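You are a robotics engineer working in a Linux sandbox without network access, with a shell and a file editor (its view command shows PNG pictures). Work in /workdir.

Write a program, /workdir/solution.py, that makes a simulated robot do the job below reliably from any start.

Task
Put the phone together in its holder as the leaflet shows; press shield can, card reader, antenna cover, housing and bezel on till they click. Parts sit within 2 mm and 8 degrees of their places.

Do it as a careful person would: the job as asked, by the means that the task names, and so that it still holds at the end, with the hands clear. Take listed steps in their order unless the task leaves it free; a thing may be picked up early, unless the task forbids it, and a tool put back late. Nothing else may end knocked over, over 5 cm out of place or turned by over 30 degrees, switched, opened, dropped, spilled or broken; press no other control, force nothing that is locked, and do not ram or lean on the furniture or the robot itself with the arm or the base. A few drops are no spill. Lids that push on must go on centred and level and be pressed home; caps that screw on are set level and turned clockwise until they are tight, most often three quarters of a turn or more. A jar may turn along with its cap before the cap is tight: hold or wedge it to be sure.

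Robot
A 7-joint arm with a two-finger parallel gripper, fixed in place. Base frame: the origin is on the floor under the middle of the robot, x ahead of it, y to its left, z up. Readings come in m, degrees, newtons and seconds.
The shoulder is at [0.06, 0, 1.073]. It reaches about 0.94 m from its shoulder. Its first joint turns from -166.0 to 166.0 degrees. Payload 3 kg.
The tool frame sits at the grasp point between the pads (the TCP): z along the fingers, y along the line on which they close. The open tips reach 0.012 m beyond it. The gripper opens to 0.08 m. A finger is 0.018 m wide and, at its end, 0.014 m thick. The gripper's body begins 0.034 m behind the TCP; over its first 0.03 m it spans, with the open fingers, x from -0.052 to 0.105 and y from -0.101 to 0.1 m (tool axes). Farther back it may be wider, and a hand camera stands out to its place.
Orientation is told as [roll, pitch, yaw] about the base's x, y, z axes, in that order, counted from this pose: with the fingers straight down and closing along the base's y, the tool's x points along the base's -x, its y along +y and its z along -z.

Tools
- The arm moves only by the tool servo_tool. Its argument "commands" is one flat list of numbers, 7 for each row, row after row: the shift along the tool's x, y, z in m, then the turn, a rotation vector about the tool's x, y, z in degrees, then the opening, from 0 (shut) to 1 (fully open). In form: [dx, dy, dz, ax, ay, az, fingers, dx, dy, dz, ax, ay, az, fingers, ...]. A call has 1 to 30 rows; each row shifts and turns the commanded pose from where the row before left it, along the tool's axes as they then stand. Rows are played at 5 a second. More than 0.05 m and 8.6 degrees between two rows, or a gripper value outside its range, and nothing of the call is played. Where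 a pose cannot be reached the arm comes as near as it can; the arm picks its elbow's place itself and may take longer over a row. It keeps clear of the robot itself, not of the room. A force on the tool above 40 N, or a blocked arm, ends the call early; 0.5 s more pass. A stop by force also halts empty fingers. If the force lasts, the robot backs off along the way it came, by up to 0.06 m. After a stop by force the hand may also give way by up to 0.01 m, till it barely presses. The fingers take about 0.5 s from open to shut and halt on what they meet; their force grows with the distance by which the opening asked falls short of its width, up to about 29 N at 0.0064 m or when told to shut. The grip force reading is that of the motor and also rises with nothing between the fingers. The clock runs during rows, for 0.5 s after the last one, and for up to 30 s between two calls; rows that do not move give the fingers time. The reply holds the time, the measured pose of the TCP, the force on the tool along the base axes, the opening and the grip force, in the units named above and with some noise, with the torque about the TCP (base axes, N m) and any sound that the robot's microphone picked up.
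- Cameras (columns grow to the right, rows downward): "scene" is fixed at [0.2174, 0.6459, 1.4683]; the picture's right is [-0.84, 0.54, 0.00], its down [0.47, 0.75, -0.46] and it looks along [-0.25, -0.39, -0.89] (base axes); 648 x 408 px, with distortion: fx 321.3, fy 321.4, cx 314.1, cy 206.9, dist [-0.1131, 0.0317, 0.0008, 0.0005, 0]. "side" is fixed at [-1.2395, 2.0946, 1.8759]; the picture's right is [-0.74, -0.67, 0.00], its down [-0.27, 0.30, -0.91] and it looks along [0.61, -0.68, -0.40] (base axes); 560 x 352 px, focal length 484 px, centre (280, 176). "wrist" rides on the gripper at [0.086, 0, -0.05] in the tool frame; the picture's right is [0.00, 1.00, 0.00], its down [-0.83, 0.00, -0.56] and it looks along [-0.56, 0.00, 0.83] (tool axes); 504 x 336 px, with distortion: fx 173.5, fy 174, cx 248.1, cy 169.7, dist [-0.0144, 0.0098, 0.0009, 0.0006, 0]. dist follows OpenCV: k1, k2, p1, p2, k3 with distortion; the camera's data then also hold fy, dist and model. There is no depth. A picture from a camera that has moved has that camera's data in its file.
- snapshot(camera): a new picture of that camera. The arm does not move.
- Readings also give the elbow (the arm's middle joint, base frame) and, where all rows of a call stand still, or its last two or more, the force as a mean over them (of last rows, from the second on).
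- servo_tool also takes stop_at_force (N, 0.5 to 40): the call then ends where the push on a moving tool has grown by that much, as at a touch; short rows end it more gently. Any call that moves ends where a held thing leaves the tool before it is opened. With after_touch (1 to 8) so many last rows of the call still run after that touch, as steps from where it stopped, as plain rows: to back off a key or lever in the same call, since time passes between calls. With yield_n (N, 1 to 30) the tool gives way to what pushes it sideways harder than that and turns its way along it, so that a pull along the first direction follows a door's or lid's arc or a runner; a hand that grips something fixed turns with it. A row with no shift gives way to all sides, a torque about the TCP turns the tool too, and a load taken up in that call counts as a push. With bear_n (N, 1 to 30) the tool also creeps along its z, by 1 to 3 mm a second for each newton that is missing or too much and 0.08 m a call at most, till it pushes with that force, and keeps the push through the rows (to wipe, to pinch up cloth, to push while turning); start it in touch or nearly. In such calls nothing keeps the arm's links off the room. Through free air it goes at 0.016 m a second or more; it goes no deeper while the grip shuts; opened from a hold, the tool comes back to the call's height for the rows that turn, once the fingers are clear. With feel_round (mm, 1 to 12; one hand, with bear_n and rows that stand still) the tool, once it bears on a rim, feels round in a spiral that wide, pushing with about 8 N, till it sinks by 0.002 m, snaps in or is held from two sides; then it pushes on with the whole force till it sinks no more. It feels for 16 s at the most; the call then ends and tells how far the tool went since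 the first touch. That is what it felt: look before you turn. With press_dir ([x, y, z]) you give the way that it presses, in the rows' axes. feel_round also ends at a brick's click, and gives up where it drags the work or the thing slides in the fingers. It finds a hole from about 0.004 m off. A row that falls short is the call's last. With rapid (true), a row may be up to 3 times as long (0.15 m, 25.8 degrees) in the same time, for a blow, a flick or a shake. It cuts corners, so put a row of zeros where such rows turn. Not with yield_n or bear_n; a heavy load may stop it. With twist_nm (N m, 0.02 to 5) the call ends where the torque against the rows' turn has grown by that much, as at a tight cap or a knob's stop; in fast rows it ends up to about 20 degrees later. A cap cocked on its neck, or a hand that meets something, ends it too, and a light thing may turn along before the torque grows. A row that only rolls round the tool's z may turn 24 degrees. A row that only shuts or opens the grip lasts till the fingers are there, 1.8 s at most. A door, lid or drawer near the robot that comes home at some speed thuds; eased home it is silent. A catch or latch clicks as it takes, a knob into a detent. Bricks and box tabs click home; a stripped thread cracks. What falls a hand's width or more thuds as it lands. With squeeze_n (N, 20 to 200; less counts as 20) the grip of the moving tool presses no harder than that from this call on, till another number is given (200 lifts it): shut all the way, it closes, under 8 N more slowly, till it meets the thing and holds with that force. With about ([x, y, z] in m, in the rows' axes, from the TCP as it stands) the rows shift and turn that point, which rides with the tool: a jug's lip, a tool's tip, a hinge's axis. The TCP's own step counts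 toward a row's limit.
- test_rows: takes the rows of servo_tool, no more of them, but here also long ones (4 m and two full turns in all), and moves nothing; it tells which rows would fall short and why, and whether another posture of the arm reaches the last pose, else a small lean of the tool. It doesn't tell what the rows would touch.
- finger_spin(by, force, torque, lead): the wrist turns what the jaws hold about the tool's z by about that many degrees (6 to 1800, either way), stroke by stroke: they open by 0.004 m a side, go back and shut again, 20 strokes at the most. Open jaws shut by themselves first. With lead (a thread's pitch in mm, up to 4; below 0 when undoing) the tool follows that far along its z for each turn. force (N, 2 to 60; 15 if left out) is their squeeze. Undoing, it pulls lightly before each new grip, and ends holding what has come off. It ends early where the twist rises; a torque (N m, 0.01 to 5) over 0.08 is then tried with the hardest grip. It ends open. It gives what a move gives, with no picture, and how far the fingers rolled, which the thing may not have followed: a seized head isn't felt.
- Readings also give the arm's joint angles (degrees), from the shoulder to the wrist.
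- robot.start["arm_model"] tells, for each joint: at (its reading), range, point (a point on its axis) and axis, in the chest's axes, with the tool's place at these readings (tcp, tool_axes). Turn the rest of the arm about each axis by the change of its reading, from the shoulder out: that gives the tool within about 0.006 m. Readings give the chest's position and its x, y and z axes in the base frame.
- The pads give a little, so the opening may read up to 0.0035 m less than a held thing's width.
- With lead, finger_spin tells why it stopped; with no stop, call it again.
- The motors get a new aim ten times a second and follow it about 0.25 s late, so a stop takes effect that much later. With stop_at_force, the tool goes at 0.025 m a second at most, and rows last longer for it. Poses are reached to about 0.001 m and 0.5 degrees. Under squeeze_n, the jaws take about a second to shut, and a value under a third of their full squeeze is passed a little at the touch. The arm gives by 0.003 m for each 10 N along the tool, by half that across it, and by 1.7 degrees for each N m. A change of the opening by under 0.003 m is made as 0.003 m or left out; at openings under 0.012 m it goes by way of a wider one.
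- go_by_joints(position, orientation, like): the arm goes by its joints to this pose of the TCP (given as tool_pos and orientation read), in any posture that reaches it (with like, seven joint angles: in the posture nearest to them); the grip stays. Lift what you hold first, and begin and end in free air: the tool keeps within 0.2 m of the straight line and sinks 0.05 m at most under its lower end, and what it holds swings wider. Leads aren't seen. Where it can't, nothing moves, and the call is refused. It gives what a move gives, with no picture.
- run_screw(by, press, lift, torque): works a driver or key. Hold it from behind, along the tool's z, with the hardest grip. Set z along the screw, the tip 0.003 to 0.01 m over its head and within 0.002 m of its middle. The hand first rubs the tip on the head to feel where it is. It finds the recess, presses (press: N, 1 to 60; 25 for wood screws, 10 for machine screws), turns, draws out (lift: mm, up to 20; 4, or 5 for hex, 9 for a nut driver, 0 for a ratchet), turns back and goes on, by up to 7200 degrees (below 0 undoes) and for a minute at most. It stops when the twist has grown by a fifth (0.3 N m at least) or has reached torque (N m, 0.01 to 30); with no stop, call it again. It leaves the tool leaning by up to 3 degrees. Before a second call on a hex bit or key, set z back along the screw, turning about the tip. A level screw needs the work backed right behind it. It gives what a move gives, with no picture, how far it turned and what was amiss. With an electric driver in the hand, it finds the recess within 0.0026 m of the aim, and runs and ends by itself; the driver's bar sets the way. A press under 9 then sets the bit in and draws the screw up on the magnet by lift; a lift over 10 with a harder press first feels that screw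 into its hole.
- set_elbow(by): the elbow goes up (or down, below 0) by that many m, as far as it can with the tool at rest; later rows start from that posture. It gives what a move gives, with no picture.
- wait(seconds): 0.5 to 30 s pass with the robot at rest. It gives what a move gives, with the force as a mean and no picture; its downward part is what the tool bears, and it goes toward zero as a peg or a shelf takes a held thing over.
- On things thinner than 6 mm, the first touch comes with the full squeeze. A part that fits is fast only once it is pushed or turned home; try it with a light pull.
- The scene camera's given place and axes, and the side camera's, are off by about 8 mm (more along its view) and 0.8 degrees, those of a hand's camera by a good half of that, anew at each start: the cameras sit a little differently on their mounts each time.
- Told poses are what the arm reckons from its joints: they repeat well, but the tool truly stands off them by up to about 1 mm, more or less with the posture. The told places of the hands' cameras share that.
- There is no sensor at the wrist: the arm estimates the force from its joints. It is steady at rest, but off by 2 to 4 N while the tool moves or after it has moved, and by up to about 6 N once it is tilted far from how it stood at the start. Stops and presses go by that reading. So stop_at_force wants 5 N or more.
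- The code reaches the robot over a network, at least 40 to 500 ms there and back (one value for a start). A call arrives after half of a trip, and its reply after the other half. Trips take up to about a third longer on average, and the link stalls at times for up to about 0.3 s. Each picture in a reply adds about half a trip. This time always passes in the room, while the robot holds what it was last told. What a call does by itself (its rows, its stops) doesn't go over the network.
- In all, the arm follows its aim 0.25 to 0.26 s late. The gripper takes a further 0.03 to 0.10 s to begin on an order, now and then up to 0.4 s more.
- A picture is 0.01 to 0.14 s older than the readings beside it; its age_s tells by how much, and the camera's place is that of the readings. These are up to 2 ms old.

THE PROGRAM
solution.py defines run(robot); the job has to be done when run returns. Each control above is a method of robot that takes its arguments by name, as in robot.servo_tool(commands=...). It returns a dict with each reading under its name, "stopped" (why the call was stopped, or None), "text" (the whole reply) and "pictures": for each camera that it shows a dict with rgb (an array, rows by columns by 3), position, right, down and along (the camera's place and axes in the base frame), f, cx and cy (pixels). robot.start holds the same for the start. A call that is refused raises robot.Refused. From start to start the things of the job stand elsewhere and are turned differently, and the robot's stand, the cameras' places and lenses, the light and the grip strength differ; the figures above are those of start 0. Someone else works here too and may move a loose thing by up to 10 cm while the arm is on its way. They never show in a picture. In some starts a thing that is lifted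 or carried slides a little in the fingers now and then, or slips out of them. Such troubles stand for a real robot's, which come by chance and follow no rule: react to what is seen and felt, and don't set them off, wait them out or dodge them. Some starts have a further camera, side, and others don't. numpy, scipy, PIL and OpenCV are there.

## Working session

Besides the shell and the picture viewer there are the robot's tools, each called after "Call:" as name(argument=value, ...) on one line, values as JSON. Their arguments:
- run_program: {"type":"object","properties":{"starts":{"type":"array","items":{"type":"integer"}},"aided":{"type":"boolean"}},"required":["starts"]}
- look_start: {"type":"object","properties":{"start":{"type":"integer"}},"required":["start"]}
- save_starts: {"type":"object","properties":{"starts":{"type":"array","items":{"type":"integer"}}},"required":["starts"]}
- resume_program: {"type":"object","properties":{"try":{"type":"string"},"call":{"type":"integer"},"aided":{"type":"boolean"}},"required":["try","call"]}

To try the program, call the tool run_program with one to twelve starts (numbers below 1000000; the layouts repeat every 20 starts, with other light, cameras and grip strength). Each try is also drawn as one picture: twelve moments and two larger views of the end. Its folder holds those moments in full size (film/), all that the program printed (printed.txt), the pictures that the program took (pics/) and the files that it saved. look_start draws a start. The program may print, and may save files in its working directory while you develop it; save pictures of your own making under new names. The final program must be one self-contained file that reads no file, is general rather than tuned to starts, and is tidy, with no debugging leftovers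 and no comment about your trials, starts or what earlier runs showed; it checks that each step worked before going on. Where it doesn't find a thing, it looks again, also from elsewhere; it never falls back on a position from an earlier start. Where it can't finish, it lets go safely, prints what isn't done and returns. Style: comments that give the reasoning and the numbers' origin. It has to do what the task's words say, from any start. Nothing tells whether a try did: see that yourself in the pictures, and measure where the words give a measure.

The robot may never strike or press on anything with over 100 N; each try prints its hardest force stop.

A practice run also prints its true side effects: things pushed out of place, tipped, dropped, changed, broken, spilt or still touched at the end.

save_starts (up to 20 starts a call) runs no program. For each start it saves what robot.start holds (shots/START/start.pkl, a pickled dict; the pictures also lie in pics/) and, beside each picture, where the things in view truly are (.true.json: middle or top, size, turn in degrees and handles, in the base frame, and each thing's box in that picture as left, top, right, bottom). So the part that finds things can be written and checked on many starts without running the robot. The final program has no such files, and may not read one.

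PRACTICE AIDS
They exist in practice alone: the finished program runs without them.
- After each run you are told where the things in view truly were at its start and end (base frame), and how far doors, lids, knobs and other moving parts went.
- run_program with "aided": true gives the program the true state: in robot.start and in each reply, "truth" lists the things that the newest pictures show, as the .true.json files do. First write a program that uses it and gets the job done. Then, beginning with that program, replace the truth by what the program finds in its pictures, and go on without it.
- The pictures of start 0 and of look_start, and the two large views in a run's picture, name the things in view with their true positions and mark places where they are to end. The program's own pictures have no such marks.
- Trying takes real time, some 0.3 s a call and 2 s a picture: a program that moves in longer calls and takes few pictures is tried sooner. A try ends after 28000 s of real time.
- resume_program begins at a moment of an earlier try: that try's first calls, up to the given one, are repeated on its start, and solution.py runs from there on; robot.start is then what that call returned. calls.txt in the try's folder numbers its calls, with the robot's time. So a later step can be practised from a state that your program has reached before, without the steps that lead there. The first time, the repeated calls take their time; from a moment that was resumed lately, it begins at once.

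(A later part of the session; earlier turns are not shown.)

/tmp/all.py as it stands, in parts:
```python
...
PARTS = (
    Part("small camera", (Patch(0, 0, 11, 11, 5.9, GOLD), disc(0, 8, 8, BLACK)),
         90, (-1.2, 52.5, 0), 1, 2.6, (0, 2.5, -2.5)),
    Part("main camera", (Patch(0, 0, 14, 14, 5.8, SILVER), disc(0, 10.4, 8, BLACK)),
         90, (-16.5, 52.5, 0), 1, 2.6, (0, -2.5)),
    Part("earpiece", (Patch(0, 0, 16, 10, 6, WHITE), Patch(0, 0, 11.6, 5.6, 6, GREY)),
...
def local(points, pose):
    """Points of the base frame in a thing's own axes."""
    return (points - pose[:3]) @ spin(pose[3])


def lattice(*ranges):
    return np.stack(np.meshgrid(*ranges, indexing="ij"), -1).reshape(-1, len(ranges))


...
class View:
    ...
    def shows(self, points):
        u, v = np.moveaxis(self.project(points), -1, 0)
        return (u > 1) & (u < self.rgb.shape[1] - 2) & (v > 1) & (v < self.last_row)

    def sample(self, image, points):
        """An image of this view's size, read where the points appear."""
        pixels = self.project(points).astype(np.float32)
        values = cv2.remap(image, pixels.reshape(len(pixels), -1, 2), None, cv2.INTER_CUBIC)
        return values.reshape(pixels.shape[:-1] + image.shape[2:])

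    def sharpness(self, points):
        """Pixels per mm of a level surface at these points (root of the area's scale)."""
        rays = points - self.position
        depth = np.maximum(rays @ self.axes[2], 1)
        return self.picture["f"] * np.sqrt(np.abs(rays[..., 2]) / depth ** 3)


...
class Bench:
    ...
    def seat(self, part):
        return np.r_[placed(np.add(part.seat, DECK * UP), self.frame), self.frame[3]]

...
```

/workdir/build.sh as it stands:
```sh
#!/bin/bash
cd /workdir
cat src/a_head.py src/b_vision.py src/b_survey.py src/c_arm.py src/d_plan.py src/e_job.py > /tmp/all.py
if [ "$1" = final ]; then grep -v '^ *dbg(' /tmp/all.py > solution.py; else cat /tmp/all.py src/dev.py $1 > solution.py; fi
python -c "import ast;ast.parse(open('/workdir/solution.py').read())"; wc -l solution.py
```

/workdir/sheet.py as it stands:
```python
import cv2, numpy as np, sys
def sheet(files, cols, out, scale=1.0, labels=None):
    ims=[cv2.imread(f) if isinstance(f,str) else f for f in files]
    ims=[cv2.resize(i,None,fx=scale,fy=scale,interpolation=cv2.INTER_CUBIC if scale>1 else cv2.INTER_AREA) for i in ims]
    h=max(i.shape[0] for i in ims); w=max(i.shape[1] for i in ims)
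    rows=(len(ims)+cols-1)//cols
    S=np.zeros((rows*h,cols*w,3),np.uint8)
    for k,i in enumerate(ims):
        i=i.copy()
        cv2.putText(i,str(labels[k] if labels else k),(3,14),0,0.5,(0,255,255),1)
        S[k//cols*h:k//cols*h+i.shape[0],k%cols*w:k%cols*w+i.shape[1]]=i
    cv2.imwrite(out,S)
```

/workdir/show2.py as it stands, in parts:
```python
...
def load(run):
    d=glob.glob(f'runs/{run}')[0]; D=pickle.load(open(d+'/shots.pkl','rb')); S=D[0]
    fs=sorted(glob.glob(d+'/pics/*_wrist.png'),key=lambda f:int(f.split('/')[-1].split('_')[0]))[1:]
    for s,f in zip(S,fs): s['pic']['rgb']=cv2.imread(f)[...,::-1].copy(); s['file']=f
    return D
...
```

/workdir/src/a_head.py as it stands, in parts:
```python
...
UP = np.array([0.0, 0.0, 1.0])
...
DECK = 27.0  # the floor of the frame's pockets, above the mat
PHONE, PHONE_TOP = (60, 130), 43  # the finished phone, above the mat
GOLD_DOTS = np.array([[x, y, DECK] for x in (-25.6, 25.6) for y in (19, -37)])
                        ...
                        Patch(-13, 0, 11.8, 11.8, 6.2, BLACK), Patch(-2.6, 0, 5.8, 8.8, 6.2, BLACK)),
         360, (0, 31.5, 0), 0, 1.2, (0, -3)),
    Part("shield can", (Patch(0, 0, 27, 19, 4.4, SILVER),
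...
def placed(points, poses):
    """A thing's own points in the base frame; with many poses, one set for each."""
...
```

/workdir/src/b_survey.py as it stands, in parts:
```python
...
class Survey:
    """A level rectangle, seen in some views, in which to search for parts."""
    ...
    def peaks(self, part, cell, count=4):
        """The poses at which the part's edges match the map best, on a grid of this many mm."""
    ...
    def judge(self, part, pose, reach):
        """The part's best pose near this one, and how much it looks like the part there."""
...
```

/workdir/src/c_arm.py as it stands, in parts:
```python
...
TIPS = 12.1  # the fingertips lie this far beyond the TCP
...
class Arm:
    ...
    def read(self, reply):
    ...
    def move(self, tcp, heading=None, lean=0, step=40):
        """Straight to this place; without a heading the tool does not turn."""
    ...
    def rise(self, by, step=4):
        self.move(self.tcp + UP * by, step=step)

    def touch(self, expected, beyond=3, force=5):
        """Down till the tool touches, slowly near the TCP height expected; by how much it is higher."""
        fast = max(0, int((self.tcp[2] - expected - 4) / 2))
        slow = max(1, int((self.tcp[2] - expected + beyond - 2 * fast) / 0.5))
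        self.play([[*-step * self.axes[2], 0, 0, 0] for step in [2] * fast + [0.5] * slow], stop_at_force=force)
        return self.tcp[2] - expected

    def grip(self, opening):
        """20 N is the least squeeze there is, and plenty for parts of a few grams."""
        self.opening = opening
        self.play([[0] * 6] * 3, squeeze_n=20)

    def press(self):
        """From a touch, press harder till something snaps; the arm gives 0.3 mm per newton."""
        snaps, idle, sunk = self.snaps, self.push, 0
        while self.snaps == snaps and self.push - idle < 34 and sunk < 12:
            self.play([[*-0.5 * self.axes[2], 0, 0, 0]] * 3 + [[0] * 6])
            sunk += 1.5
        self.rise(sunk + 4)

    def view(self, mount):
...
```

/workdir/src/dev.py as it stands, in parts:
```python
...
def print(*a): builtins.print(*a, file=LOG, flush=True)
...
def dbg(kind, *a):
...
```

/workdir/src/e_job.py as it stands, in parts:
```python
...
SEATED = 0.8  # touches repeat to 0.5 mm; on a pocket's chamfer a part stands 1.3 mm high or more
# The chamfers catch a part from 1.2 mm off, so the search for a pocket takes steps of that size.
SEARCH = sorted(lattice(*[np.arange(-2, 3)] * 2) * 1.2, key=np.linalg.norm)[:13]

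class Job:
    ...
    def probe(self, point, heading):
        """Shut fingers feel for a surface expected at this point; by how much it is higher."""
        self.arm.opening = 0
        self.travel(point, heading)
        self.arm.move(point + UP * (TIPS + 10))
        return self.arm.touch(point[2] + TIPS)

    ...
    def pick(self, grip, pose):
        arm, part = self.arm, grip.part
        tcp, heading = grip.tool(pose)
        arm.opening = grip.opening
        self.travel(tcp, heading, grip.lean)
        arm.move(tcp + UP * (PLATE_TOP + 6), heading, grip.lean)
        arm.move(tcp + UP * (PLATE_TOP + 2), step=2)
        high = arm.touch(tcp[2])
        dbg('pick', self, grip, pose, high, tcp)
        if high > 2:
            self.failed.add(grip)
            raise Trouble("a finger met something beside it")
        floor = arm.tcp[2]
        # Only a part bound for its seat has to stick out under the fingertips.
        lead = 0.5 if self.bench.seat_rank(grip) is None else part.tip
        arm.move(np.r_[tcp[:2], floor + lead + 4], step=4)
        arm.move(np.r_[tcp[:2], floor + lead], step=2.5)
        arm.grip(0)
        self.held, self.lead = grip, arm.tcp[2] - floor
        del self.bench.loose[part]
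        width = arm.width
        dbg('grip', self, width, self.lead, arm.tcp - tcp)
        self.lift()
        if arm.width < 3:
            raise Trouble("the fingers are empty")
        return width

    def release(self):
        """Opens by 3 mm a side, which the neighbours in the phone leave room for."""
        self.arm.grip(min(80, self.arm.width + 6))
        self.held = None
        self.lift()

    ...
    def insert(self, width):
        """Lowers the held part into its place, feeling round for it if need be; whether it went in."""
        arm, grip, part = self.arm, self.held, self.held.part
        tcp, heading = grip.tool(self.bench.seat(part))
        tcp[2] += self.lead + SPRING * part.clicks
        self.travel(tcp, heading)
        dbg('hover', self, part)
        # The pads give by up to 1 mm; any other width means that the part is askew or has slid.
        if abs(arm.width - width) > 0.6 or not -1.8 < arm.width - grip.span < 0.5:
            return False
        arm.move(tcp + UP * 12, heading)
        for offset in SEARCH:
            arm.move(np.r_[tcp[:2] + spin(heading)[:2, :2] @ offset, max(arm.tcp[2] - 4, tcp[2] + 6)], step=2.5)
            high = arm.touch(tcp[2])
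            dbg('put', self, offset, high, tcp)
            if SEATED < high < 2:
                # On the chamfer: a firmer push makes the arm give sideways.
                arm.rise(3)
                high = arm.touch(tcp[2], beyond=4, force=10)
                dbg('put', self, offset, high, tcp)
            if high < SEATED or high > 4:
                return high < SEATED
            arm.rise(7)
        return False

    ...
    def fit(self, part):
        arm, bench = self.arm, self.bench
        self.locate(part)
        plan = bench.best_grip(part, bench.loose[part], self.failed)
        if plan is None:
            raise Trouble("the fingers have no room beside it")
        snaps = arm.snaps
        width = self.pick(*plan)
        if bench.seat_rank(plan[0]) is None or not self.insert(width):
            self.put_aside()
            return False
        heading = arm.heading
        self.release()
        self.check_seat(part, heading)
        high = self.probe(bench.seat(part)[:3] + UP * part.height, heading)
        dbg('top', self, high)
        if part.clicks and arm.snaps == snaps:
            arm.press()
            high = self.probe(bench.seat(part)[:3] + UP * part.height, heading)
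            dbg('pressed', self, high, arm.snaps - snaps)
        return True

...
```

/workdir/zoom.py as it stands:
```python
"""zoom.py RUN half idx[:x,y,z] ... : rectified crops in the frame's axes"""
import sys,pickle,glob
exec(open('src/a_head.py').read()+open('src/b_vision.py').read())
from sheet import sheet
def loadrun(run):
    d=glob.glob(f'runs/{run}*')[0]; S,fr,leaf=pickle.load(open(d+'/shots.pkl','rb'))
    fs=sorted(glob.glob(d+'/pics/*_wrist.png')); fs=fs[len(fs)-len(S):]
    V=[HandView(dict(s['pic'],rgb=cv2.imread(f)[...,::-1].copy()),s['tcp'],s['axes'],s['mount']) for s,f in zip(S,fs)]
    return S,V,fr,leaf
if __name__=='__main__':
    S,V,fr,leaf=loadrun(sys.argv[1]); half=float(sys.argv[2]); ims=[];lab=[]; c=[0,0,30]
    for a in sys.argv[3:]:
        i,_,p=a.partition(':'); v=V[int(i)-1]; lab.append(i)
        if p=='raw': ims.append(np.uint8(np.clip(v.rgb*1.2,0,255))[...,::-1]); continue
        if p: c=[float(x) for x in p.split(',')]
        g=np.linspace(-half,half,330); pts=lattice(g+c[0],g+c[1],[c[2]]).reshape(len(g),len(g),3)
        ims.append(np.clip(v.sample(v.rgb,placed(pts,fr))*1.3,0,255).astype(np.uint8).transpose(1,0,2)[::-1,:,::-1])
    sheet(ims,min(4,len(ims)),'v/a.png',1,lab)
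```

Call:
resume_program(try="018_start6", call=576, aided=true)

```text
start 6: the program ran to its end; ended at 1308 s after 9 calls; force stops 0; side effects: none; picture: runs/019_start6/film.png
truly, at the start (base frame, m): main camera middle [0.309, 0.815, 0.751], turned 119.0 degrees; small camera middle [0.278, 0.838, 0.751], turned 142.0 degrees; earpiece middle [0.449, 0.554, 0.75], turned -129.0 degrees; loudspeaker middle [0.41, 0.506, 0.75], turned -68.0 degrees; charging port middle [0.349, 0.548, 0.749], turned -127.0 degrees; haptic motor middle [0.491, 0.535, 0.75], turned 62.0 degrees; main board middle [0.249, 0.686, 0.75], turned 21.0 degrees; pouch battery middle [0.293, 0.761, 0.751], turned -45.0 degrees; shield can middle [0.288, 0.529, 0.749], turned -45.0 degrees; card reader middle [0.376, 0.453, 0.749], turned -64.0 degrees; antenna cover middle [0.206, 0.636, 0.749], turned -92.0 degrees; back housing middle [0.128, 0.713, 0.754], turned -14.0 degrees; camera bezel middle [0.521, 0.613, 0.75], turned 130.0 degrees
truly, at the end (base frame, m): main camera middle [0.347, 0.695, 0.778], turned 135.0 degrees; small camera middle [0.358, 0.685, 0.778], turned 45.0 degrees; earpiece middle [0.369, 0.673, 0.777], turned 135.0 degrees; main board middle [0.343, 0.669, 0.777], turned -45.0 degrees; pouch battery middle [0.293, 0.761, 0.751], turned -45.0 degrees; shield can middle [0.336, 0.677, 0.782], turned -46.0 degrees; antenna cover middle [0.287, 0.613, 0.782], turned 134.0 degrees; back housing middle [0.128, 0.714, 0.754], turned -14.0 degrees; camera bezel middle [0.521, 0.613, 0.75], turned 130.0 degrees; phone frame middle [0.321, 0.647, 0.774], turned -45.0 degrees; work tray middle [0.322, 0.647, 0.756], turned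 -45.0 degrees; phone leaflet middle [0.541, 0.843, 0.873], turned -36.0 degrees
END 8 s real 1307.0 s sim 10 calls
```

```bash
cd /workdir; d=$(ls -d runs/* | tail -1); echo $d; cat $d/log.txt | cut -c1-220; sed -n 570,582p runs/018_start6/calls.txt
```

```text
runs/019_start6
down [-0.4  0.2 -1. ] 26.4 5.0 0 can [-0.4  0.8  1.3] -0 t5 | board [-0.5  0.7  0.1] -0 t0
open [-0.5  0.3 -2.5] 32.3 3.2 0 can [-1.1  0.1  1.3] -1 t0 | board [-0.5  0.7  0.1] -0 t0
up3 [-0.4 -0.6 -0.9] 32.3 0.7 0 can [-0.4 -0.6  1.3] -1 t2 | board [-0.5 -0.7  0.1] -0 t2
up13 [-0.3  0.1  9.1] 32.3 0.9 0 can [-1.1  0.1  9.3] -1 t5 | board [-0.5 -0.7  7.1] -0 t5
up [ 0.  -0.2 19.9] 32.3 1.5 0 can [-1.1  0.1  1.3] -1 t0 | board [-0.5 -0.7  0.1] -0 t0
570 1284.6 s servo_tool
571 1286.5 s servo_tool
572 1288.8 s servo_tool
573 1290.7 s servo_tool
574 1292.0 s servo_tool
575 1293.5 s servo_tool
576 1297.8 s servo_tool
577 1299.5 s servo_tool
578 1301.2 s servo_tool
579 1302.8 s servo_tool
580 1303.2 s snapshot
581 1305.2 s servo_tool
582 1306.5 s servo_tool
```

```bash
cd /workdir; python - <<'E'
s=open('src/e_job.py').read()
s=s.replace('''        """Opens by 3 mm a side, which the neighbours in the phone leave room for."""
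        self.arm.grip(min(80, self.arm.width + 6))
''','''        """Takes the touch's load off first, or the fingers would sink and wedge as they open."""
        self.arm.rise(1.5)
        self.arm.grip(min(80, self.arm.width + 4.5))
''')
s=s.replace('''        arm.move(np.r_[tcp[:2], floor + lead + 4], step=4)
        arm.move(np.r_[tcp[:2], floor + lead], step=2.5)
''','''        # The joints lag by about 0.5 mm; a second step the same way makes up for the first one's lag.
        for above in (5, 2, 0):
            arm.move(np.r_[tcp[:2], floor + lead + above], step=4)
''')
s=s.replace("key=np.linalg.norm)[:13]","key=np.linalg.norm)[:5]").replace("np.arange(-2, 3)","np.arange(-1, 2)")
s=s.replace('''        arm.move(tcp + UP * 12, heading)
''','''        arm.move(tcp + UP * 12, heading)
        # A thin part is still on its way down when the fingertips land on the ribs.
        seated = SEATED if part.clicks else max(SEATED, RIBS + 0.5 - self.lead)
''').replace("if SEATED < high < 2:","if seated < high < 2:").replace('''            if high < SEATED or high > 4:
                return high < SEATED''','''            if high < seated or high > 4:
                return high < seated''')
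s=s.replace('''        high = self.probe(bench.seat(part)[:3] + UP * part.height, heading)
        dbg('top\'''','''        # The fingers keep off the guides at the frame's sides, which are taller than some parts.
        top = placed((np.clip(part.seat[0], -14.5, 14.5), part.seat[1], DECK + part.seat[2] + part.height), bench.frame)
        high = self.probe(top, heading)
        dbg('top\'''').replace("high = self.probe(bench.seat(part)[:3] + UP * part.height, heading)","high = arm.touch(top[2] + TIPS)")
open('src/e_job.py','w').write(s)
s=open('src/a_head.py').read()
s=s.replace("PHONE, PHONE_TOP = (60, 130), 43  # the finished phone, above the mat","RIBS = 2.6  # the pockets' walls, above the deck\nPHONE = (60, 130)").replace("360, (0, 31.5, 0), 0, 1.2,","360, (0, 31.5, 0), 0, 1.3,")
open('src/a_head.py','w').write(s)
s=open('src/c_arm.py').read()
s=s.replace("self.push - idle < 34 and sunk < 12:","self.push < 34 and sunk < 16:").replace("snaps, idle, sunk = self.snaps, self.push, 0","snaps, sunk = self.snaps, 0").replace("            sunk += 1.5\n","            sunk += 1.5\n        dbg('press', sunk, self.push)\n")
open('src/c_arm.py','w').write(s)
E
./build.sh
```

```text
1073 solution.py
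```

Call:
run_program(starts=[10,9,14,3], aided=true)

```text
start 10: the program ran to its end; ended at 1286 s after 634 calls; force stops 1, the hardest at 40 N; side effects: none; picture: runs/020_start10/film.png
truly, at the start (base frame, m): main camera middle [0.47, 0.443, 0.751], turned 161.0 degrees; small camera middle [0.429, 0.414, 0.751], turned -145.0 degrees; earpiece middle [0.45, 0.349, 0.75], turned -142.0 degrees; loudspeaker middle [0.464, 0.298, 0.75], turned 63.0 degrees; charging port middle [0.327, 0.583, 0.749], turned 142.0 degrees; haptic motor middle [0.434, 0.479, 0.75], turned 179.0 degrees; main board middle [0.24, 0.496, 0.75], turned -45.0 degrees; pouch battery middle [0.293, 0.549, 0.751], turned -45.0 degrees; shield can middle [0.404, 0.371, 0.749], turned -9.0 degrees; card reader middle [0.493, 0.409, 0.749], turned -118.0 degrees; antenna cover middle [0.197, 0.436, 0.749], turned -78.0 degrees; back housing middle [0.191, 0.566, 0.754], turned -45.0 degrees; camera bezel middle [0.387, 0.301, 0.75], turned 56.0 degrees
truly, at the end (base frame, m): loudspeaker middle [0.278, 0.411, 0.777], turned -45.0 degrees; charging port middle [0.291, 0.397, 0.776], turned -45.0 degrees; main board middle [0.344, 0.457, 0.777], turned -45.0 degrees; pouch battery middle [0.316, 0.429, 0.778], turned -45.0 degrees; shield can middle [0.337, 0.464, 0.78], turned -45.0 degrees; card reader middle [0.355, 0.447, 0.78], turned -45.0 degrees; antenna cover middle [0.288, 0.401, 0.782], turned -45.0 degrees; back housing middle [0.322, 0.435, 0.779], turned -45.0 degrees; camera bezel middle [0.353, 0.479, 0.787], turned -45.0 degrees; phone frame middle [0.322, 0.435, 0.774], turned -45.0 degrees; work tray middle [0.322, 0.435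, 0.756], turned -45.0 degrees; phone leaflet middle [0.518, 0.645, 0.873], turned -49.0 degrees
END 734 s real 1286.0 s sim 635 calls

start 9: the program ran to its end; ended at 1311 s after 635 calls; force stops 0; side effects: none; picture: runs/020_start9/film.png
truly, at the start (base frame, m): main camera middle [0.395, 0.665, 0.751], turned 86.0 degrees; small camera middle [0.46, 0.569, 0.751], turned 61.0 degrees; loudspeaker middle [0.388, 0.433, 0.75], turned -135.0 degrees; charging port middle [0.447, 0.505, 0.749], turned -34.0 degrees; haptic motor middle [0.354, 0.597, 0.75], turned 74.0 degrees; main board middle [0.199, 0.544, 0.75], turned -72.0 degrees; pouch battery middle [0.234, 0.779, 0.751], turned -119.0 degrees; shield can middle [0.41, 0.624, 0.749], turned -168.0 degrees; card reader middle [0.289, 0.729, 0.749], turned 153.0 degrees; antenna cover middle [0.151, 0.593, 0.749], turned -12.0 degrees; back housing middle [0.127, 0.706, 0.754], turned -47.0 degrees; camera bezel middle [0.33, 0.403, 0.75], turned 12.0 degrees
truly, at the end (base frame, m): earpiece middle [0.37, 0.704, 0.747], turned -146.0 degrees; pouch battery middle [0.28, 0.606, 0.778], turned -45.0 degrees; back housing middle [0.286, 0.612, 0.779], turned -45.0 degrees; camera bezel middle [0.317, 0.656, 0.788], turned -45.0 degrees; phone frame middle [0.286, 0.612, 0.774], turned -45.0 degrees; work tray middle [0.286, 0.612, 0.756], turned -45.0 degrees; phone leaflet middle [0.502, 0.759, 0.873], turned -48.0 degrees
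END 743 s real 1311.2 s sim 636 calls

start 14: the program ran to its end; ended at 1078 s after 538 calls; force stops 0; side effects: none; picture: runs/020_start14/film.png
truly, at the start (base frame, m): main camera middle [0.382, 0.464, 0.751], turned 18.0 degrees; small camera middle [0.429, 0.619, 0.751], turned 57.0 degrees; earpiece middle [0.553, 0.513, 0.75], turned 60.0 degrees; loudspeaker middle [0.296, 0.46, 0.75], turned -115.0 degrees; charging port middle [0.379, 0.662, 0.749], turned 145.0 degrees; haptic motor middle [0.361, 0.374, 0.75], turned -4.0 degrees; main board middle [0.242, 0.648, 0.75], turned -69.0 degrees; pouch battery middle [0.293, 0.69, 0.751], turned -45.0 degrees; shield can middle [0.462, 0.518, 0.749], turned 133.0 degrees; card reader middle [0.492, 0.563, 0.749], turned -112.0 degrees; antenna cover middle [0.233, 0.508, 0.749], turned -77.0 degrees; back housing middle [0.191, 0.707, 0.754], turned -45.0 degrees; camera bezel middle [0.412, 0.424, 0.75], turned 79.0 degrees
truly, at the end (base frame, m): loudspeaker middle [0.278, 0.553, 0.777], turned 135.0 degrees; main board middle [0.344, 0.599, 0.777], turned -45.0 degrees; pouch battery middle [0.316, 0.57, 0.778], turned -45.0 degrees; shield can middle [0.337, 0.606, 0.78], turned 135.0 degrees; antenna cover middle [0.288, 0.543, 0.782], turned 135.0 degrees; back housing middle [0.322, 0.577, 0.779], turned -45.0 degrees; camera bezel middle [0.353, 0.62, 0.787], turned -45.0 degrees; phone frame middle [0.322, 0.577, 0.774], turned -45.0 degrees; work tray middle [0.322, 0.576, 0.756], turned -45.0 degrees; phone leaflet middle [0.447, 0.831, 0.873], turned -43.0 degrees
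END 526 s real 1077.5 s sim 539 calls

start 3: the program ran to its end; ended at 1363 s after 642 calls; force stops 1, the hardest at 40 N; side effects: none; picture: runs/020_start3/film.png
truly, at the start (base frame, m): main camera middle [0.646, -0.065, 0.751], turned 127.0 degrees; small camera middle [0.571, -0.016, 0.751], turned -141.0 degrees; earpiece middle [0.654, 0.083, 0.75], turned -90.0 degrees; loudspeaker middle [0.432, 0.019, 0.75], turned -58.0 degrees; charging port middle [0.542, -0.113, 0.749], turned 88.0 degrees; haptic motor middle [0.64, 0.197, 0.75], turned 14.0 degrees; main board middle [0.509, 0.157, 0.75], turned -54.0 degrees; pouch battery middle [0.595, 0.181, 0.751], turned -90.0 degrees; shield can middle [0.519, 0.013, 0.749], turned 70.0 degrees; card reader middle [0.434, -0.111, 0.749], turned 43.0 degrees; antenna cover middle [0.463, 0.181, 0.749], turned -90.0 degrees; back housing middle [0.535, 0.265, 0.754], turned -90.0 degrees; camera bezel middle [0.447, -0.036, 0.75], turned 77.0 degrees; phone frame middle [0.535, 0.08, 0.774], turned -90.0 degrees; work tray middle [0.535, 0.08, 0.756], turned -90.0 degrees; phone leaflet middle [0.818, -0.045, 0.873], turned -80.0 degrees
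truly, at the end (base frame, m): main board middle [0.567, 0.08, 0.777], turned -90.0 degrees; pouch battery middle [0.526, 0.08, 0.778], turned -90.0 degrees; back housing middle [0.535, 0.08, 0.779], turned -90.0 degrees; camera bezel middle [0.588, 0.089, 0.787], turned -90.0 degrees; phone frame middle [0.535, 0.08, 0.774], turned -90.0 degrees; work tray middle [0.535, 0.08, 0.756], turned -90.0 degrees; phone leaflet middle [0.832, -0.038, 0.873], turned -83.0 degrees
END 793 s real 1363.1 s sim 643 calls
```

```bash
cd /workdir; cat > summ.py <<'E'
import sys,glob,re
for d in sorted(glob.glob('runs/*')):
    if int(d[5:8])<int(sys.argv[1]) or (len(sys.argv)>2 and int(d[5:8])>int(sys.argv[2])): continue
    print('==',d); cur=''; w=0
    for l in open(d+'/log.txt'):
        l=l.rstrip(); t=l.split(); k=t[3] if len(t)>3 and t[0].isdigit() else None; show=k is None
        num=lambda key:float(re.search(key+r' *(-?[\d.]+)',l).group(1))
        if k=='pick': cur=l[l.index('pick')+5:l.index('like')].lower(); show=abs(num('floor'))>0.8 or num('like')<0.9 or not re.search(r' l0 ',l) and 0
        if k=='grip': w=num(' w')
        if k=='hover': show=abs(num(' w')-w)>0.25
        if k=='put': show=num('high')>(1.7 if 'board' in cur else .8) or num('high')<-1.3 or '[0. 0.] high' not in l
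        if k=='seat': v=[float(x) for x in re.findall(r'-?\d+\.?\d*',l[l.index('seat'):])]; show=max(abs(v[0]),abs(v[1]))>1.2 or abs(v[2])>3 or v[3]<0.9 or not l.endswith('t0') and 't' in l[-4:]
        if k=='top': v=float(t[4].strip('[]') or t[5].strip('[]')); show=v>(2 if any(x in cur for x in('antenna','shield','card','housing','bezel')) else .6)
        if k=='pressed': v=re.findall(r'-?\d+\.?\d*',l[l.index('pressed'):]); show=float(v[0])>.7 or float(v[1])!=1
        if k=='aside': show=abs(float(t[4]))>1.3
        if k in('trouble',): show=True
        if k=='survey': show='missing [] low []'!=l[l.index('missing'):].strip()
        if k=='cal': l=l[l.index('leaf'):]; show=True
        if show: print('  ',cur[:9] if k not in('pick','cal','survey') else '',re.sub(r'\s+',' ',l.replace('np.float64','').replace('array',''))[:200])
E
python summ.py 20
```

```text
== runs/020_start10
    leaf 0.91 (([-0.1, -1.6]), (2.1))
     94 50 p22 survey missing [] low [('camera bezel', 0.92)]
   small cam small camera: the fingers are empty
   small cam  143 61 p23 trouble w 0.0 [90.2 60.8 64.2]
     175 85 p35 survey missing [] low [('camera bezel', 0.92)]
   antenna c  STOP ['stopped in row 4: the force on the tool passed its limit at 40 N (the readings are from after the stop); the commanded pose is now the measured one'] [24.1, 23.2, 30.7, 142.2, -34.1, 20.6, -49
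   antenna c antenna cover: stopped in row 4: the force on the tool passed its limit at 40 N (the readings are from after the stop); the commanded pose is now the measured one
   antenna c  654 317 p52 trouble w 0.6 [ -0.3 -48. 48.8]
     685 342 p64 survey missing ['antenna cover'] low []
   antenna c antenna cover: it is nowhere to be seen
   antenna c  685 342 p64 trouble w 0.3 [180.8 44. 89.8]
     743 366 p76 survey missing ['antenna cover'] low []
   antenna c antenna cover: it is nowhere to be seen
   antenna c  743 366 p76 trouble w 0.3 [180.4 43. 90. ]
     800 390 p88 survey missing ['antenna cover'] low [('camera bezel', 0.89)]
   antenna c antenna cover: it is nowhere to be seen
   antenna c  800 390 p88 trouble w 0.3 [180.4 44.5 89.4]
     856 414 p100 survey missing ['antenna cover'] low []
   antenna c antenna cover: it is nowhere to be seen
   antenna c  856 414 p100 trouble w 0.3 [180.4 44. 89.8]
   antenna c FAILED antenna cover
   main boar  913 429 p101 put [0. 0.] high 1.8 [0.5 0.4]
   card read  STOP ['stopped in row 6: the held thing left the tool; the commanded pose is now the measured one'] [19.2, 29.7, 29.4, 126.1, -28.9, 30.6, -33.7] [-0.2, 0.1, 104.4]
   card read card reader: stopped in row 6: the held thing left the tool; the commanded pose is now the measured one
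   card read 1010 483 p105 trouble w 0.0 [68.7 52.4 65.3]
    1039 507 p117 survey missing [] low [('card reader', 0.77)]
    1071 513 p118 pick CARD READER like 0.67 t180 s-2.5 l0 g4 1 [-0.7 0.4 0.8] 0 t180 floor -0.4 [-0.8 0.1]
   card read 1093 527 p119 seat [ 0.6 -0.1] 0.0 like 0.64 [1.2 0.4 1. ] -0 t180
   card read 1119 541 p119 pressed 0.2 0.0
   pouch bat 1155 562 p121 seat [-0.2 1.4] 0.0 like 1.65 [0.1 1.3 0.8] -0 t0
   back hous 1193 581 p122 put [0. 0.] high 0.9 [0.4 0.8]
== runs/020_start14
    leaf 0.96 (([-0.9, 2.3]), (1.6))
     100 50 p22 survey missing [] low [('shield can', 0.81)]
   earpiece   296 133 p28 put [0. 0.] high 2.0 [ 0.2 -0.2]
   earpiece   301 136 p28 put [-1.2 0. ] high 1.8 [ 0.8 -0.1]
   earpiece   306 138 p28 put [-1.2 0. ] high 1.9 [1. 0.2]
   earpiece   311 141 p28 put [ 0. -1.2] high 3.8 [0.6 1. ]
   earpiece   316 144 p28 put [0. 1.2] high 3.4 [-0.2 -0.6]
   earpiece   321 147 p28 put [1.2 0. ] high 4.1 [-1.5 0.3]
   earpiece   329 151 p28 aside 2.0
   earpiece   366 169 p29 put [0. 0.] high 1.3 [0.7 0.5]
   earpiece   372 171 p29 put [0. 0.] high 1.4 [0.5 0.4]
   earpiece   376 174 p29 put [-1.2 0. ] high 3.7 [-1.6 0.4]
   earpiece   382 177 p29 put [ 0. -1.2] high 3.7 [ 0. -1.7]
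   earpiece   387 180 p29 put [0. 1.2] high 3.1 [-0.1 1. ]
   earpiece   393 183 p29 put [1.2 0. ] high 1.4 [0.7 0. ]
   earpiece   398 185 p29 put [1.2 0. ] high 1.3 [0.5 0.2]
   earpiece   441 208 p30 put [0. 0.] high 1.4 [ 0.1 -0.3]
   loudspeak  596 284 p36 seat [ 2.5 -0.5] -0.6 like 1.27 [ 0.4 -1.4 -0.6] -0 t0
   haptic mo  632 303 p37 put [0. 0.] high 1.9 [0.2 0.1]
   main boar  776 377 p42 put [0. 0.] high 1.8 [0.1 0. ]
   card read  894 442 p47 top 2.2
   card read  902 446 p47 pressed 0.8 1.0
== runs/020_start3
    leaf 0.64 (([4.7, 1.2]), (0.5))
     94 50 p22 survey missing ['small camera'] low [('shield can', 0.74)]
    small camera: it is nowhere to be seen
     94 50 p22 trouble w 0.0 [180.2 43.7 89.7]
     157 74 p34 survey missing ['small camera'] low [('shield can', 0.83)]
    small camera: it is nowhere to be seen
     157 74 p34 trouble w 0.0 [179.6 43.5 90.3]
     212 98 p46 survey missing ['small camera'] low [('shield can', 0.86)]
    small camera: it is nowhere to be seen
     212 98 p46 trouble w 0.0 [179.3 43.7 90.3]
     271 122 p58 survey missing ['small camera'] low [('shield can', 0.82)]
    small camera: it is nowhere to be seen
     271 122 p58 trouble w 0.0 [180.2 43.9 90.2]
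     334 146 p70 survey missing ['small camera'] low [('shield can', 0.77)]
    small camera: it is nowhere to be seen
     334 146 p70 trouble w 0.0 [180.6 44.1 89.8]
    FAILED small camera
   haptic mo  664 295 p81 put [0. 0.] high 1.8 [0.4 0.4]
   antenna c  STOP ['stopped in row 4: the force on the tool passed its limit at 40 N (the readings are from after the stop); the commanded pose is now the measured one'] [-5.3, 17.1, 13.1, 148.6, -14.0, 14.9, -69
   antenna c antenna cover: stopped in row 4: the force on the tool passed its limit at 40 N (the readings are from after the stop); the commanded pose is now the measured one
   antenna c  735 334 p84 trouble w 0.0 [ -0.9 -48.1 48.4]
     766 359 p96 survey missing ['antenna cover'] low [('shield can', 0.79)]
   antenna c antenna cover: it is nowhere to be seen
   antenna c  766 359 p96 trouble w 0.0 [181.1 44.2 89.3]
     825 383 p108 survey missing ['antenna cover'] low [('shield can', 0.75)]
   antenna c antenna cover: it is nowhere to be seen
   antenna c  825 383 p108 trouble w 0.0 [179.6 43.4 90.2]
     882 407 p120 survey missing ['antenna cover'] low [('shield can', 0.78)]
   antenna c antenna cover: it is nowhere to be seen
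   antenna c  882 407 p120 trouble w 0.0 [180.4 44.1 90.1]
     941 431 p132 survey missing ['antenna cover'] low [('shield can', 0.79)]
   antenna c antenna cover: it is nowhere to be seen
   antenna c  941 431 p132 trouble w 0.0 [180. 43.7 89.2]
   antenna c FAILED antenna cover
   main boar 1029 463 p134 put [0. 0.] high 2.2 [-0.1 1. ]
   main boar 1035 466 p134 put [-1.2 0. ] high 1.4 [-0.1 -1. ]
== runs/020_start9
    leaf 0.77 (([0.4, 1.8]), (0.1))
     96 50 p22 survey missing ['earpiece'] low []
     343 166 p40 survey missing ['earpiece'] low []
   main came earpiece: it is nowhere to be seen
   main came  343 166 p40 trouble w 0.0 [180. 44.3 90.1]
     403 190 p52 survey missing ['earpiece'] low []
   main came earpiece: it is nowhere to be seen
   main came  403 190 p52 trouble w 0.0 [179.7 44.3 90.7]
     462 214 p64 survey missing ['earpiece'] low []
   main came earpiece: it is nowhere to be seen
   main came  462 214 p64 trouble w 0.0 [180.4 43.7 90. ]
     521 238 p76 survey missing ['earpiece'] low []
   main came earpiece: it is nowhere to be seen
   main came  521 238 p76 trouble w 0.0 [180. 44.1 89.9]
     577 262 p88 survey missing ['earpiece'] low []
   main came earpiece: it is nowhere to be seen
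   main came  577 262 p88 trouble w 0.0 [180.2 43.7 89.8]
   main came FAILED earpiece
   loudspeak  688 307 p92 seat [-1.5 1.3] 90.0 like 0.64 [-0. -0.3 -0.1] -0 t0
   camera be 1310 634 p113 pressed 1.5 0.0
```

```bash
cd /workdir; for s in 10 3 14 9; do echo == $s; grep -A9 -E "ANTENNA|BEZEL" runs/020_start$s/log.txt | grep -E "seat|top|press" | cut -c1-100; done; grep -h " press " runs/020*/log.txt | awk '{printf "%s/%s ",$5,$6}'; echo; grep -A14 EARPIECE runs/020_start14/log.txt | cut -c1-120 | head -34
python - <<'E'
import pickle
S=pickle.load(open('runs/020_start3/shots.pkl','rb'))[0]; last=None
for i,s in enumerate(S):
    t=s['truth'].get('phone leaflet'); k=(t['centre'],t['yaw'])
    if k!=last: print(i+1,s['call'],k); last=k
E
```

```text
== 10
 640 309 p52 seat [-0.1 -0.4] 0.1 like 1.31 [ 0.  -0.2  2.3] -0 t0
 646 312 p52 top 1.4
   STOP ['stopped in row 4: the force on the tool passed its limit at 40 N (the readings are from af
antenna cover: stopped in row 4: the force on the tool passed its limit at 40 N (the readings are fr
1260 620 p125 seat [-0.4 -0.6] 0.1 like 1.53 [-0.6 -0.   2.5] -0 t0
1267 623 p125 top 1.0
1279 631 p125 press 12.0 25.2
1284 633 p125 pressed 0.0 1.0
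== 3
 720 326 p84 seat [ 0.  -0.2] 0.0 like 1.09 [-0.1 -0.5  1.1] 0 t0
 726 329 p84 top 1.3
   STOP ['stopped in row 4: the force on the tool passed its limit at 40 N (the readings are from af
antenna cover: stopped in row 4: the force on the tool passed its limit at 40 N (the readings are fr
1335 627 p146 seat [-0.1 -0. ] -0.5 like 1.71 [-0.6 -0.5  1.3] 0 t0
1342 630 p146 top 1.2
1356 639 p146 press 13.5 29.5
1362 641 p146 pressed 0.3 1.0
== 14
 726 351 p41 seat [-0.1  0. ] -0.4 like 1.63 [-0.2 -0.7  0.9] -0 t0
 733 354 p41 top 1.5
 741 359 p41 press 7.5 19.1
 745 361 p41 pressed 0.6 1.0
1049 524 p53 seat [-0.  -0.3] -0.5 like 1.67 [0.  0.1 1.1] -0 t0
1057 527 p53 top 1.7
1070 535 p53 press 12.0 22.2
1076 537 p53 pressed 0.7 1.0
== 9
 817 372 p97 seat [0.6 0.2] 0.5 like 1.36 [0.8 0.4 1.4] 1 t0
 824 375 p97 top 1.5
 833 381 p97 press 9.0 5.6
 839 383 p97 pressed 0.5 1.0
1279 618 p113 seat [-0.1  0.3] 0.0 like 2.00 [-0.4 -0.2  1.6] -0 t0
1288 621 p113 top 1.5
1304 632 p113 press 16.5 29.1
1310 634 p113 pressed 1.5 0.0
7.5/14.1 13.5/34.4 9.0/19.9 12.0/25.2 7.5/19.1 10.5/19.2 3.0/6.1 10.5/19.5 12.0/22.2 9.0/15.9 1.5/2.4 9.0/18.7 13.5/29.5 9.0/5.6 10.5/17.8 3.0/4.1 12.0/20.5 16.5/29.1 
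 279 124 p28 pick EARPIECE like 2.53 t180 s0 l0 g4 0 [ 0.8 -0.  -0.6] -0 t0 floor 0.1 [ 0.4 -0.1]
 285 128 p28 grip w 9.2 lead 2.6 [-0.1  0.1]
 290 130 p28 hover w 9.2
 296 133 p28 put [0. 0.] high 2.0 [ 0.2 -0.2]
 301 136 p28 put [-1.2  0. ] high 1.8 [ 0.8 -0.1]
 306 138 p28 put [-1.2  0. ] high 1.9 [1.  0.2]
 311 141 p28 put [ 0.  -1.2] high 3.8 [0.6 1. ]
 316 144 p28 put [0.  1.2] high 3.4 [-0.2 -0.6]
 321 147 p28 put [1.2 0. ] high 4.1 [-1.5  0.3]
 329 151 p28 aside 2.0
 346 160 p29 pick EARPIECE like 2.29 t0 s0 l0 g4 0 [-0.2 -0.  -0.6] -0 t0 floor -0.1 [ 0.5 -0.3]
 352 164 p29 grip w 9.2 lead 3.2 [-0.2 -0.3]
 360 166 p29 hover w 9.2
 366 169 p29 put [0. 0.] high 1.3 [0.7 0.5]
 372 171 p29 put [0. 0.] high 1.4 [0.5 0.4]
 376 174 p29 put [-1.2  0. ] high 3.7 [-1.6  0.4]
 382 177 p29 put [ 0.  -1.2] high 3.7 [ 0.  -1.7]
 387 180 p29 put [0.  1.2] high 3.1 [-0.1  1. ]
 393 183 p29 put [1.2 0. ] high 1.4 [0.7 0. ]
 398 185 p29 put [1.2 0. ] high 1.3 [0.5 0.2]
 408 190 p29 aside 1.2
 425 199 p30 pick EARPIECE like 2.92 t0 s0 l0 g4 0 [ 0.3 -0.1 -0.6] 0 t0 floor 0.5 [ 0.2 -0.4]
 430 203 p30 grip w 9.2 lead 2.6 [-0.7 -0.1]
 435 205 p30 hover w 9.2
 441 208 p30 put [0. 0.] high 1.4 [ 0.1 -0.3]
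 445 210 p30 put [0. 0.] high 0.4 [ 0.7 -0.3]
 451 215 p31 seat [ 0.2 -0.5] -0.8 like 2.89 [ 0.7 -0.6 -0.6] -1 t0
 458 218 p31 top 0.4
 488 228 p32 pick CHARGING PORT like 1.76 t255 s3 l0 g4 None [ 0.3 -0.5 -0.6] 1 t0 floor 0.4 [-0.2  0.2]
 494 232 p32 grip w 11.1 lead 0.1 [-0.   0.1]
 505 237 p32 aside 0.1
 523 246 p33 pick CHARGING PORT like 1.66 t180 s0 l0 g4 0 [ 0.2  0.2 -0.6] 1 t0 floor 0.5 [0.4 0.5]
 529 250 p33 grip w 17.0 lead 2.3 [0.2 0.6]
 538 252 p33 hover w 17.0
1 3 ([0.818, -0.045, 0.873], -80.0)
73 172 ([0.832, -0.038, 0.873], -83.0)
```

```bash
cd /workdir; awk '$2>=150 && $2<=215' runs/020_start3/log.txt | grep -E "pick|aside|seat" | cut -c1-120; cat > t11.py <<'E'
from zoom import *
exec(open('src/b_survey.py').read())
def dbg(*a): pass
np.set_printoptions(suppress=True,linewidth=200,precision=1)
S,V,fr,leaf=loadrun('020_start3')
for i in range(69,76): print(i+1,S[i]['call'],local(S[i]['tcp'],fr),local(S[i]['tcp'],leaf),S[i]['truth']['phone leaflet']['yaw'])
p=PARTS[0]; t=S[21]['truth'][p.name]; true=np.array([t['centre'][0]*1000,t['centre'][1]*1000,fr[2],t['yaw']]); print(local(true[:3],fr))
sv=Survey(V[10:22],fr,fr[:3],(290,180))
for q in sv.peaks(p,1,8):
    r,l=sv.judge(p,q,1.2); print('   ',local(q[:3],fr)[:2],round(l,2))
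r,l=sv.judge(p,true,1.2); print('T',l)
ims=[]
for v in sorted(V[10:22],key=lambda v:-v.sharpness(true[:3])*v.shows(true[:3]))[:4]:
    g=np.arange(-20,20,.25); pts=lattice(g,g,[p.patches[0].z]).reshape(len(g),len(g),3)
    ims.append(np.clip(v.sample(v.rgb,placed(pts,true))*1.3,0,255).astype(np.uint8).transpose(1,0,2)[::-1,:,::-1])
S,V,fr,leaf=loadrun('020_start10'); t=S[117]['truth']['card reader']; true=np.array([t['centre'][0]*1000,t['centre'][1]*1000,fr[2],t['yaw']]); v=V[117]
ims.append(np.clip(v.sample(v.rgb,placed(pts,true))*1.3,0,255).astype(np.uint8).transpose(1,0,2)[::-1,:,::-1])
print(local(true[:3],fr))
sheet(ims,9,'v/a.png',1)
E
python t11.py
```

```text
 377 152 p71 pick MAIN CAMERA like 1.65 t180 s0 l0 g4 0 [ 0.   0.2 -0.4] -0 t0 floor 0.1 [0.4 0.1]
 400 166 p72 seat [-0.1  0.1] 0.4 like 1.59 [-0.6 -0.5 -0.4] 0 t0
 423 177 p73 pick EARPIECE like 2.08 t105 s-2.5 l0 g4 None [ 0.4  0.3 -0.4] 0 t0 floor -0.1 [0.6 0.6]
 439 186 p73 aside -0.3
 457 195 p74 pick EARPIECE like 2.10 t0 s0 l0 g4 0 [ 0.7  0.3 -0.4] 0 t0 floor 0.0 [-0.   0.5]
 482 209 p75 seat [-0.3  0.2] -0.4 like 2.48 [-0.7  0.5 -0.4] -1 t0
70 146 [180.6  44.1  89.8] [   7.4 -149.8   96.8] -80.0
71 148 [ 58.8 100.   65.1] [-102.2  -72.6   72.1] -80.0
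72 166 [-102.4   52.7   64.3] [-269.3  -89.7   71.3] -80.0
73 172 [-86.3 140.7  64.6] [-237.4   -6.1   71.6] -83.0
74 191 [-1.3 68.4 65.4] [-167.   -92.8   72.4] -83.0
75 209 [101.5  52.1  65.3] [ -68.9 -127.5   72.3] -83.0
76 215 [279.2   3.6  65.7] [  97.  -207.5   72.7] -83.0
[95.9 36.   0. ]
    [-88. -34.] 0.15
    [123. -89.] 0.73
    [-79. -28.] 0.42
    [145. 111.] 0.93
    [ -1. 120.] 0.81
    [ 190. -101.] -0.3
    [192.  11.] -0.4
    [108. -85.] 0.4
T 1.1187180727428006
[89.3 68.6  0. ]
```

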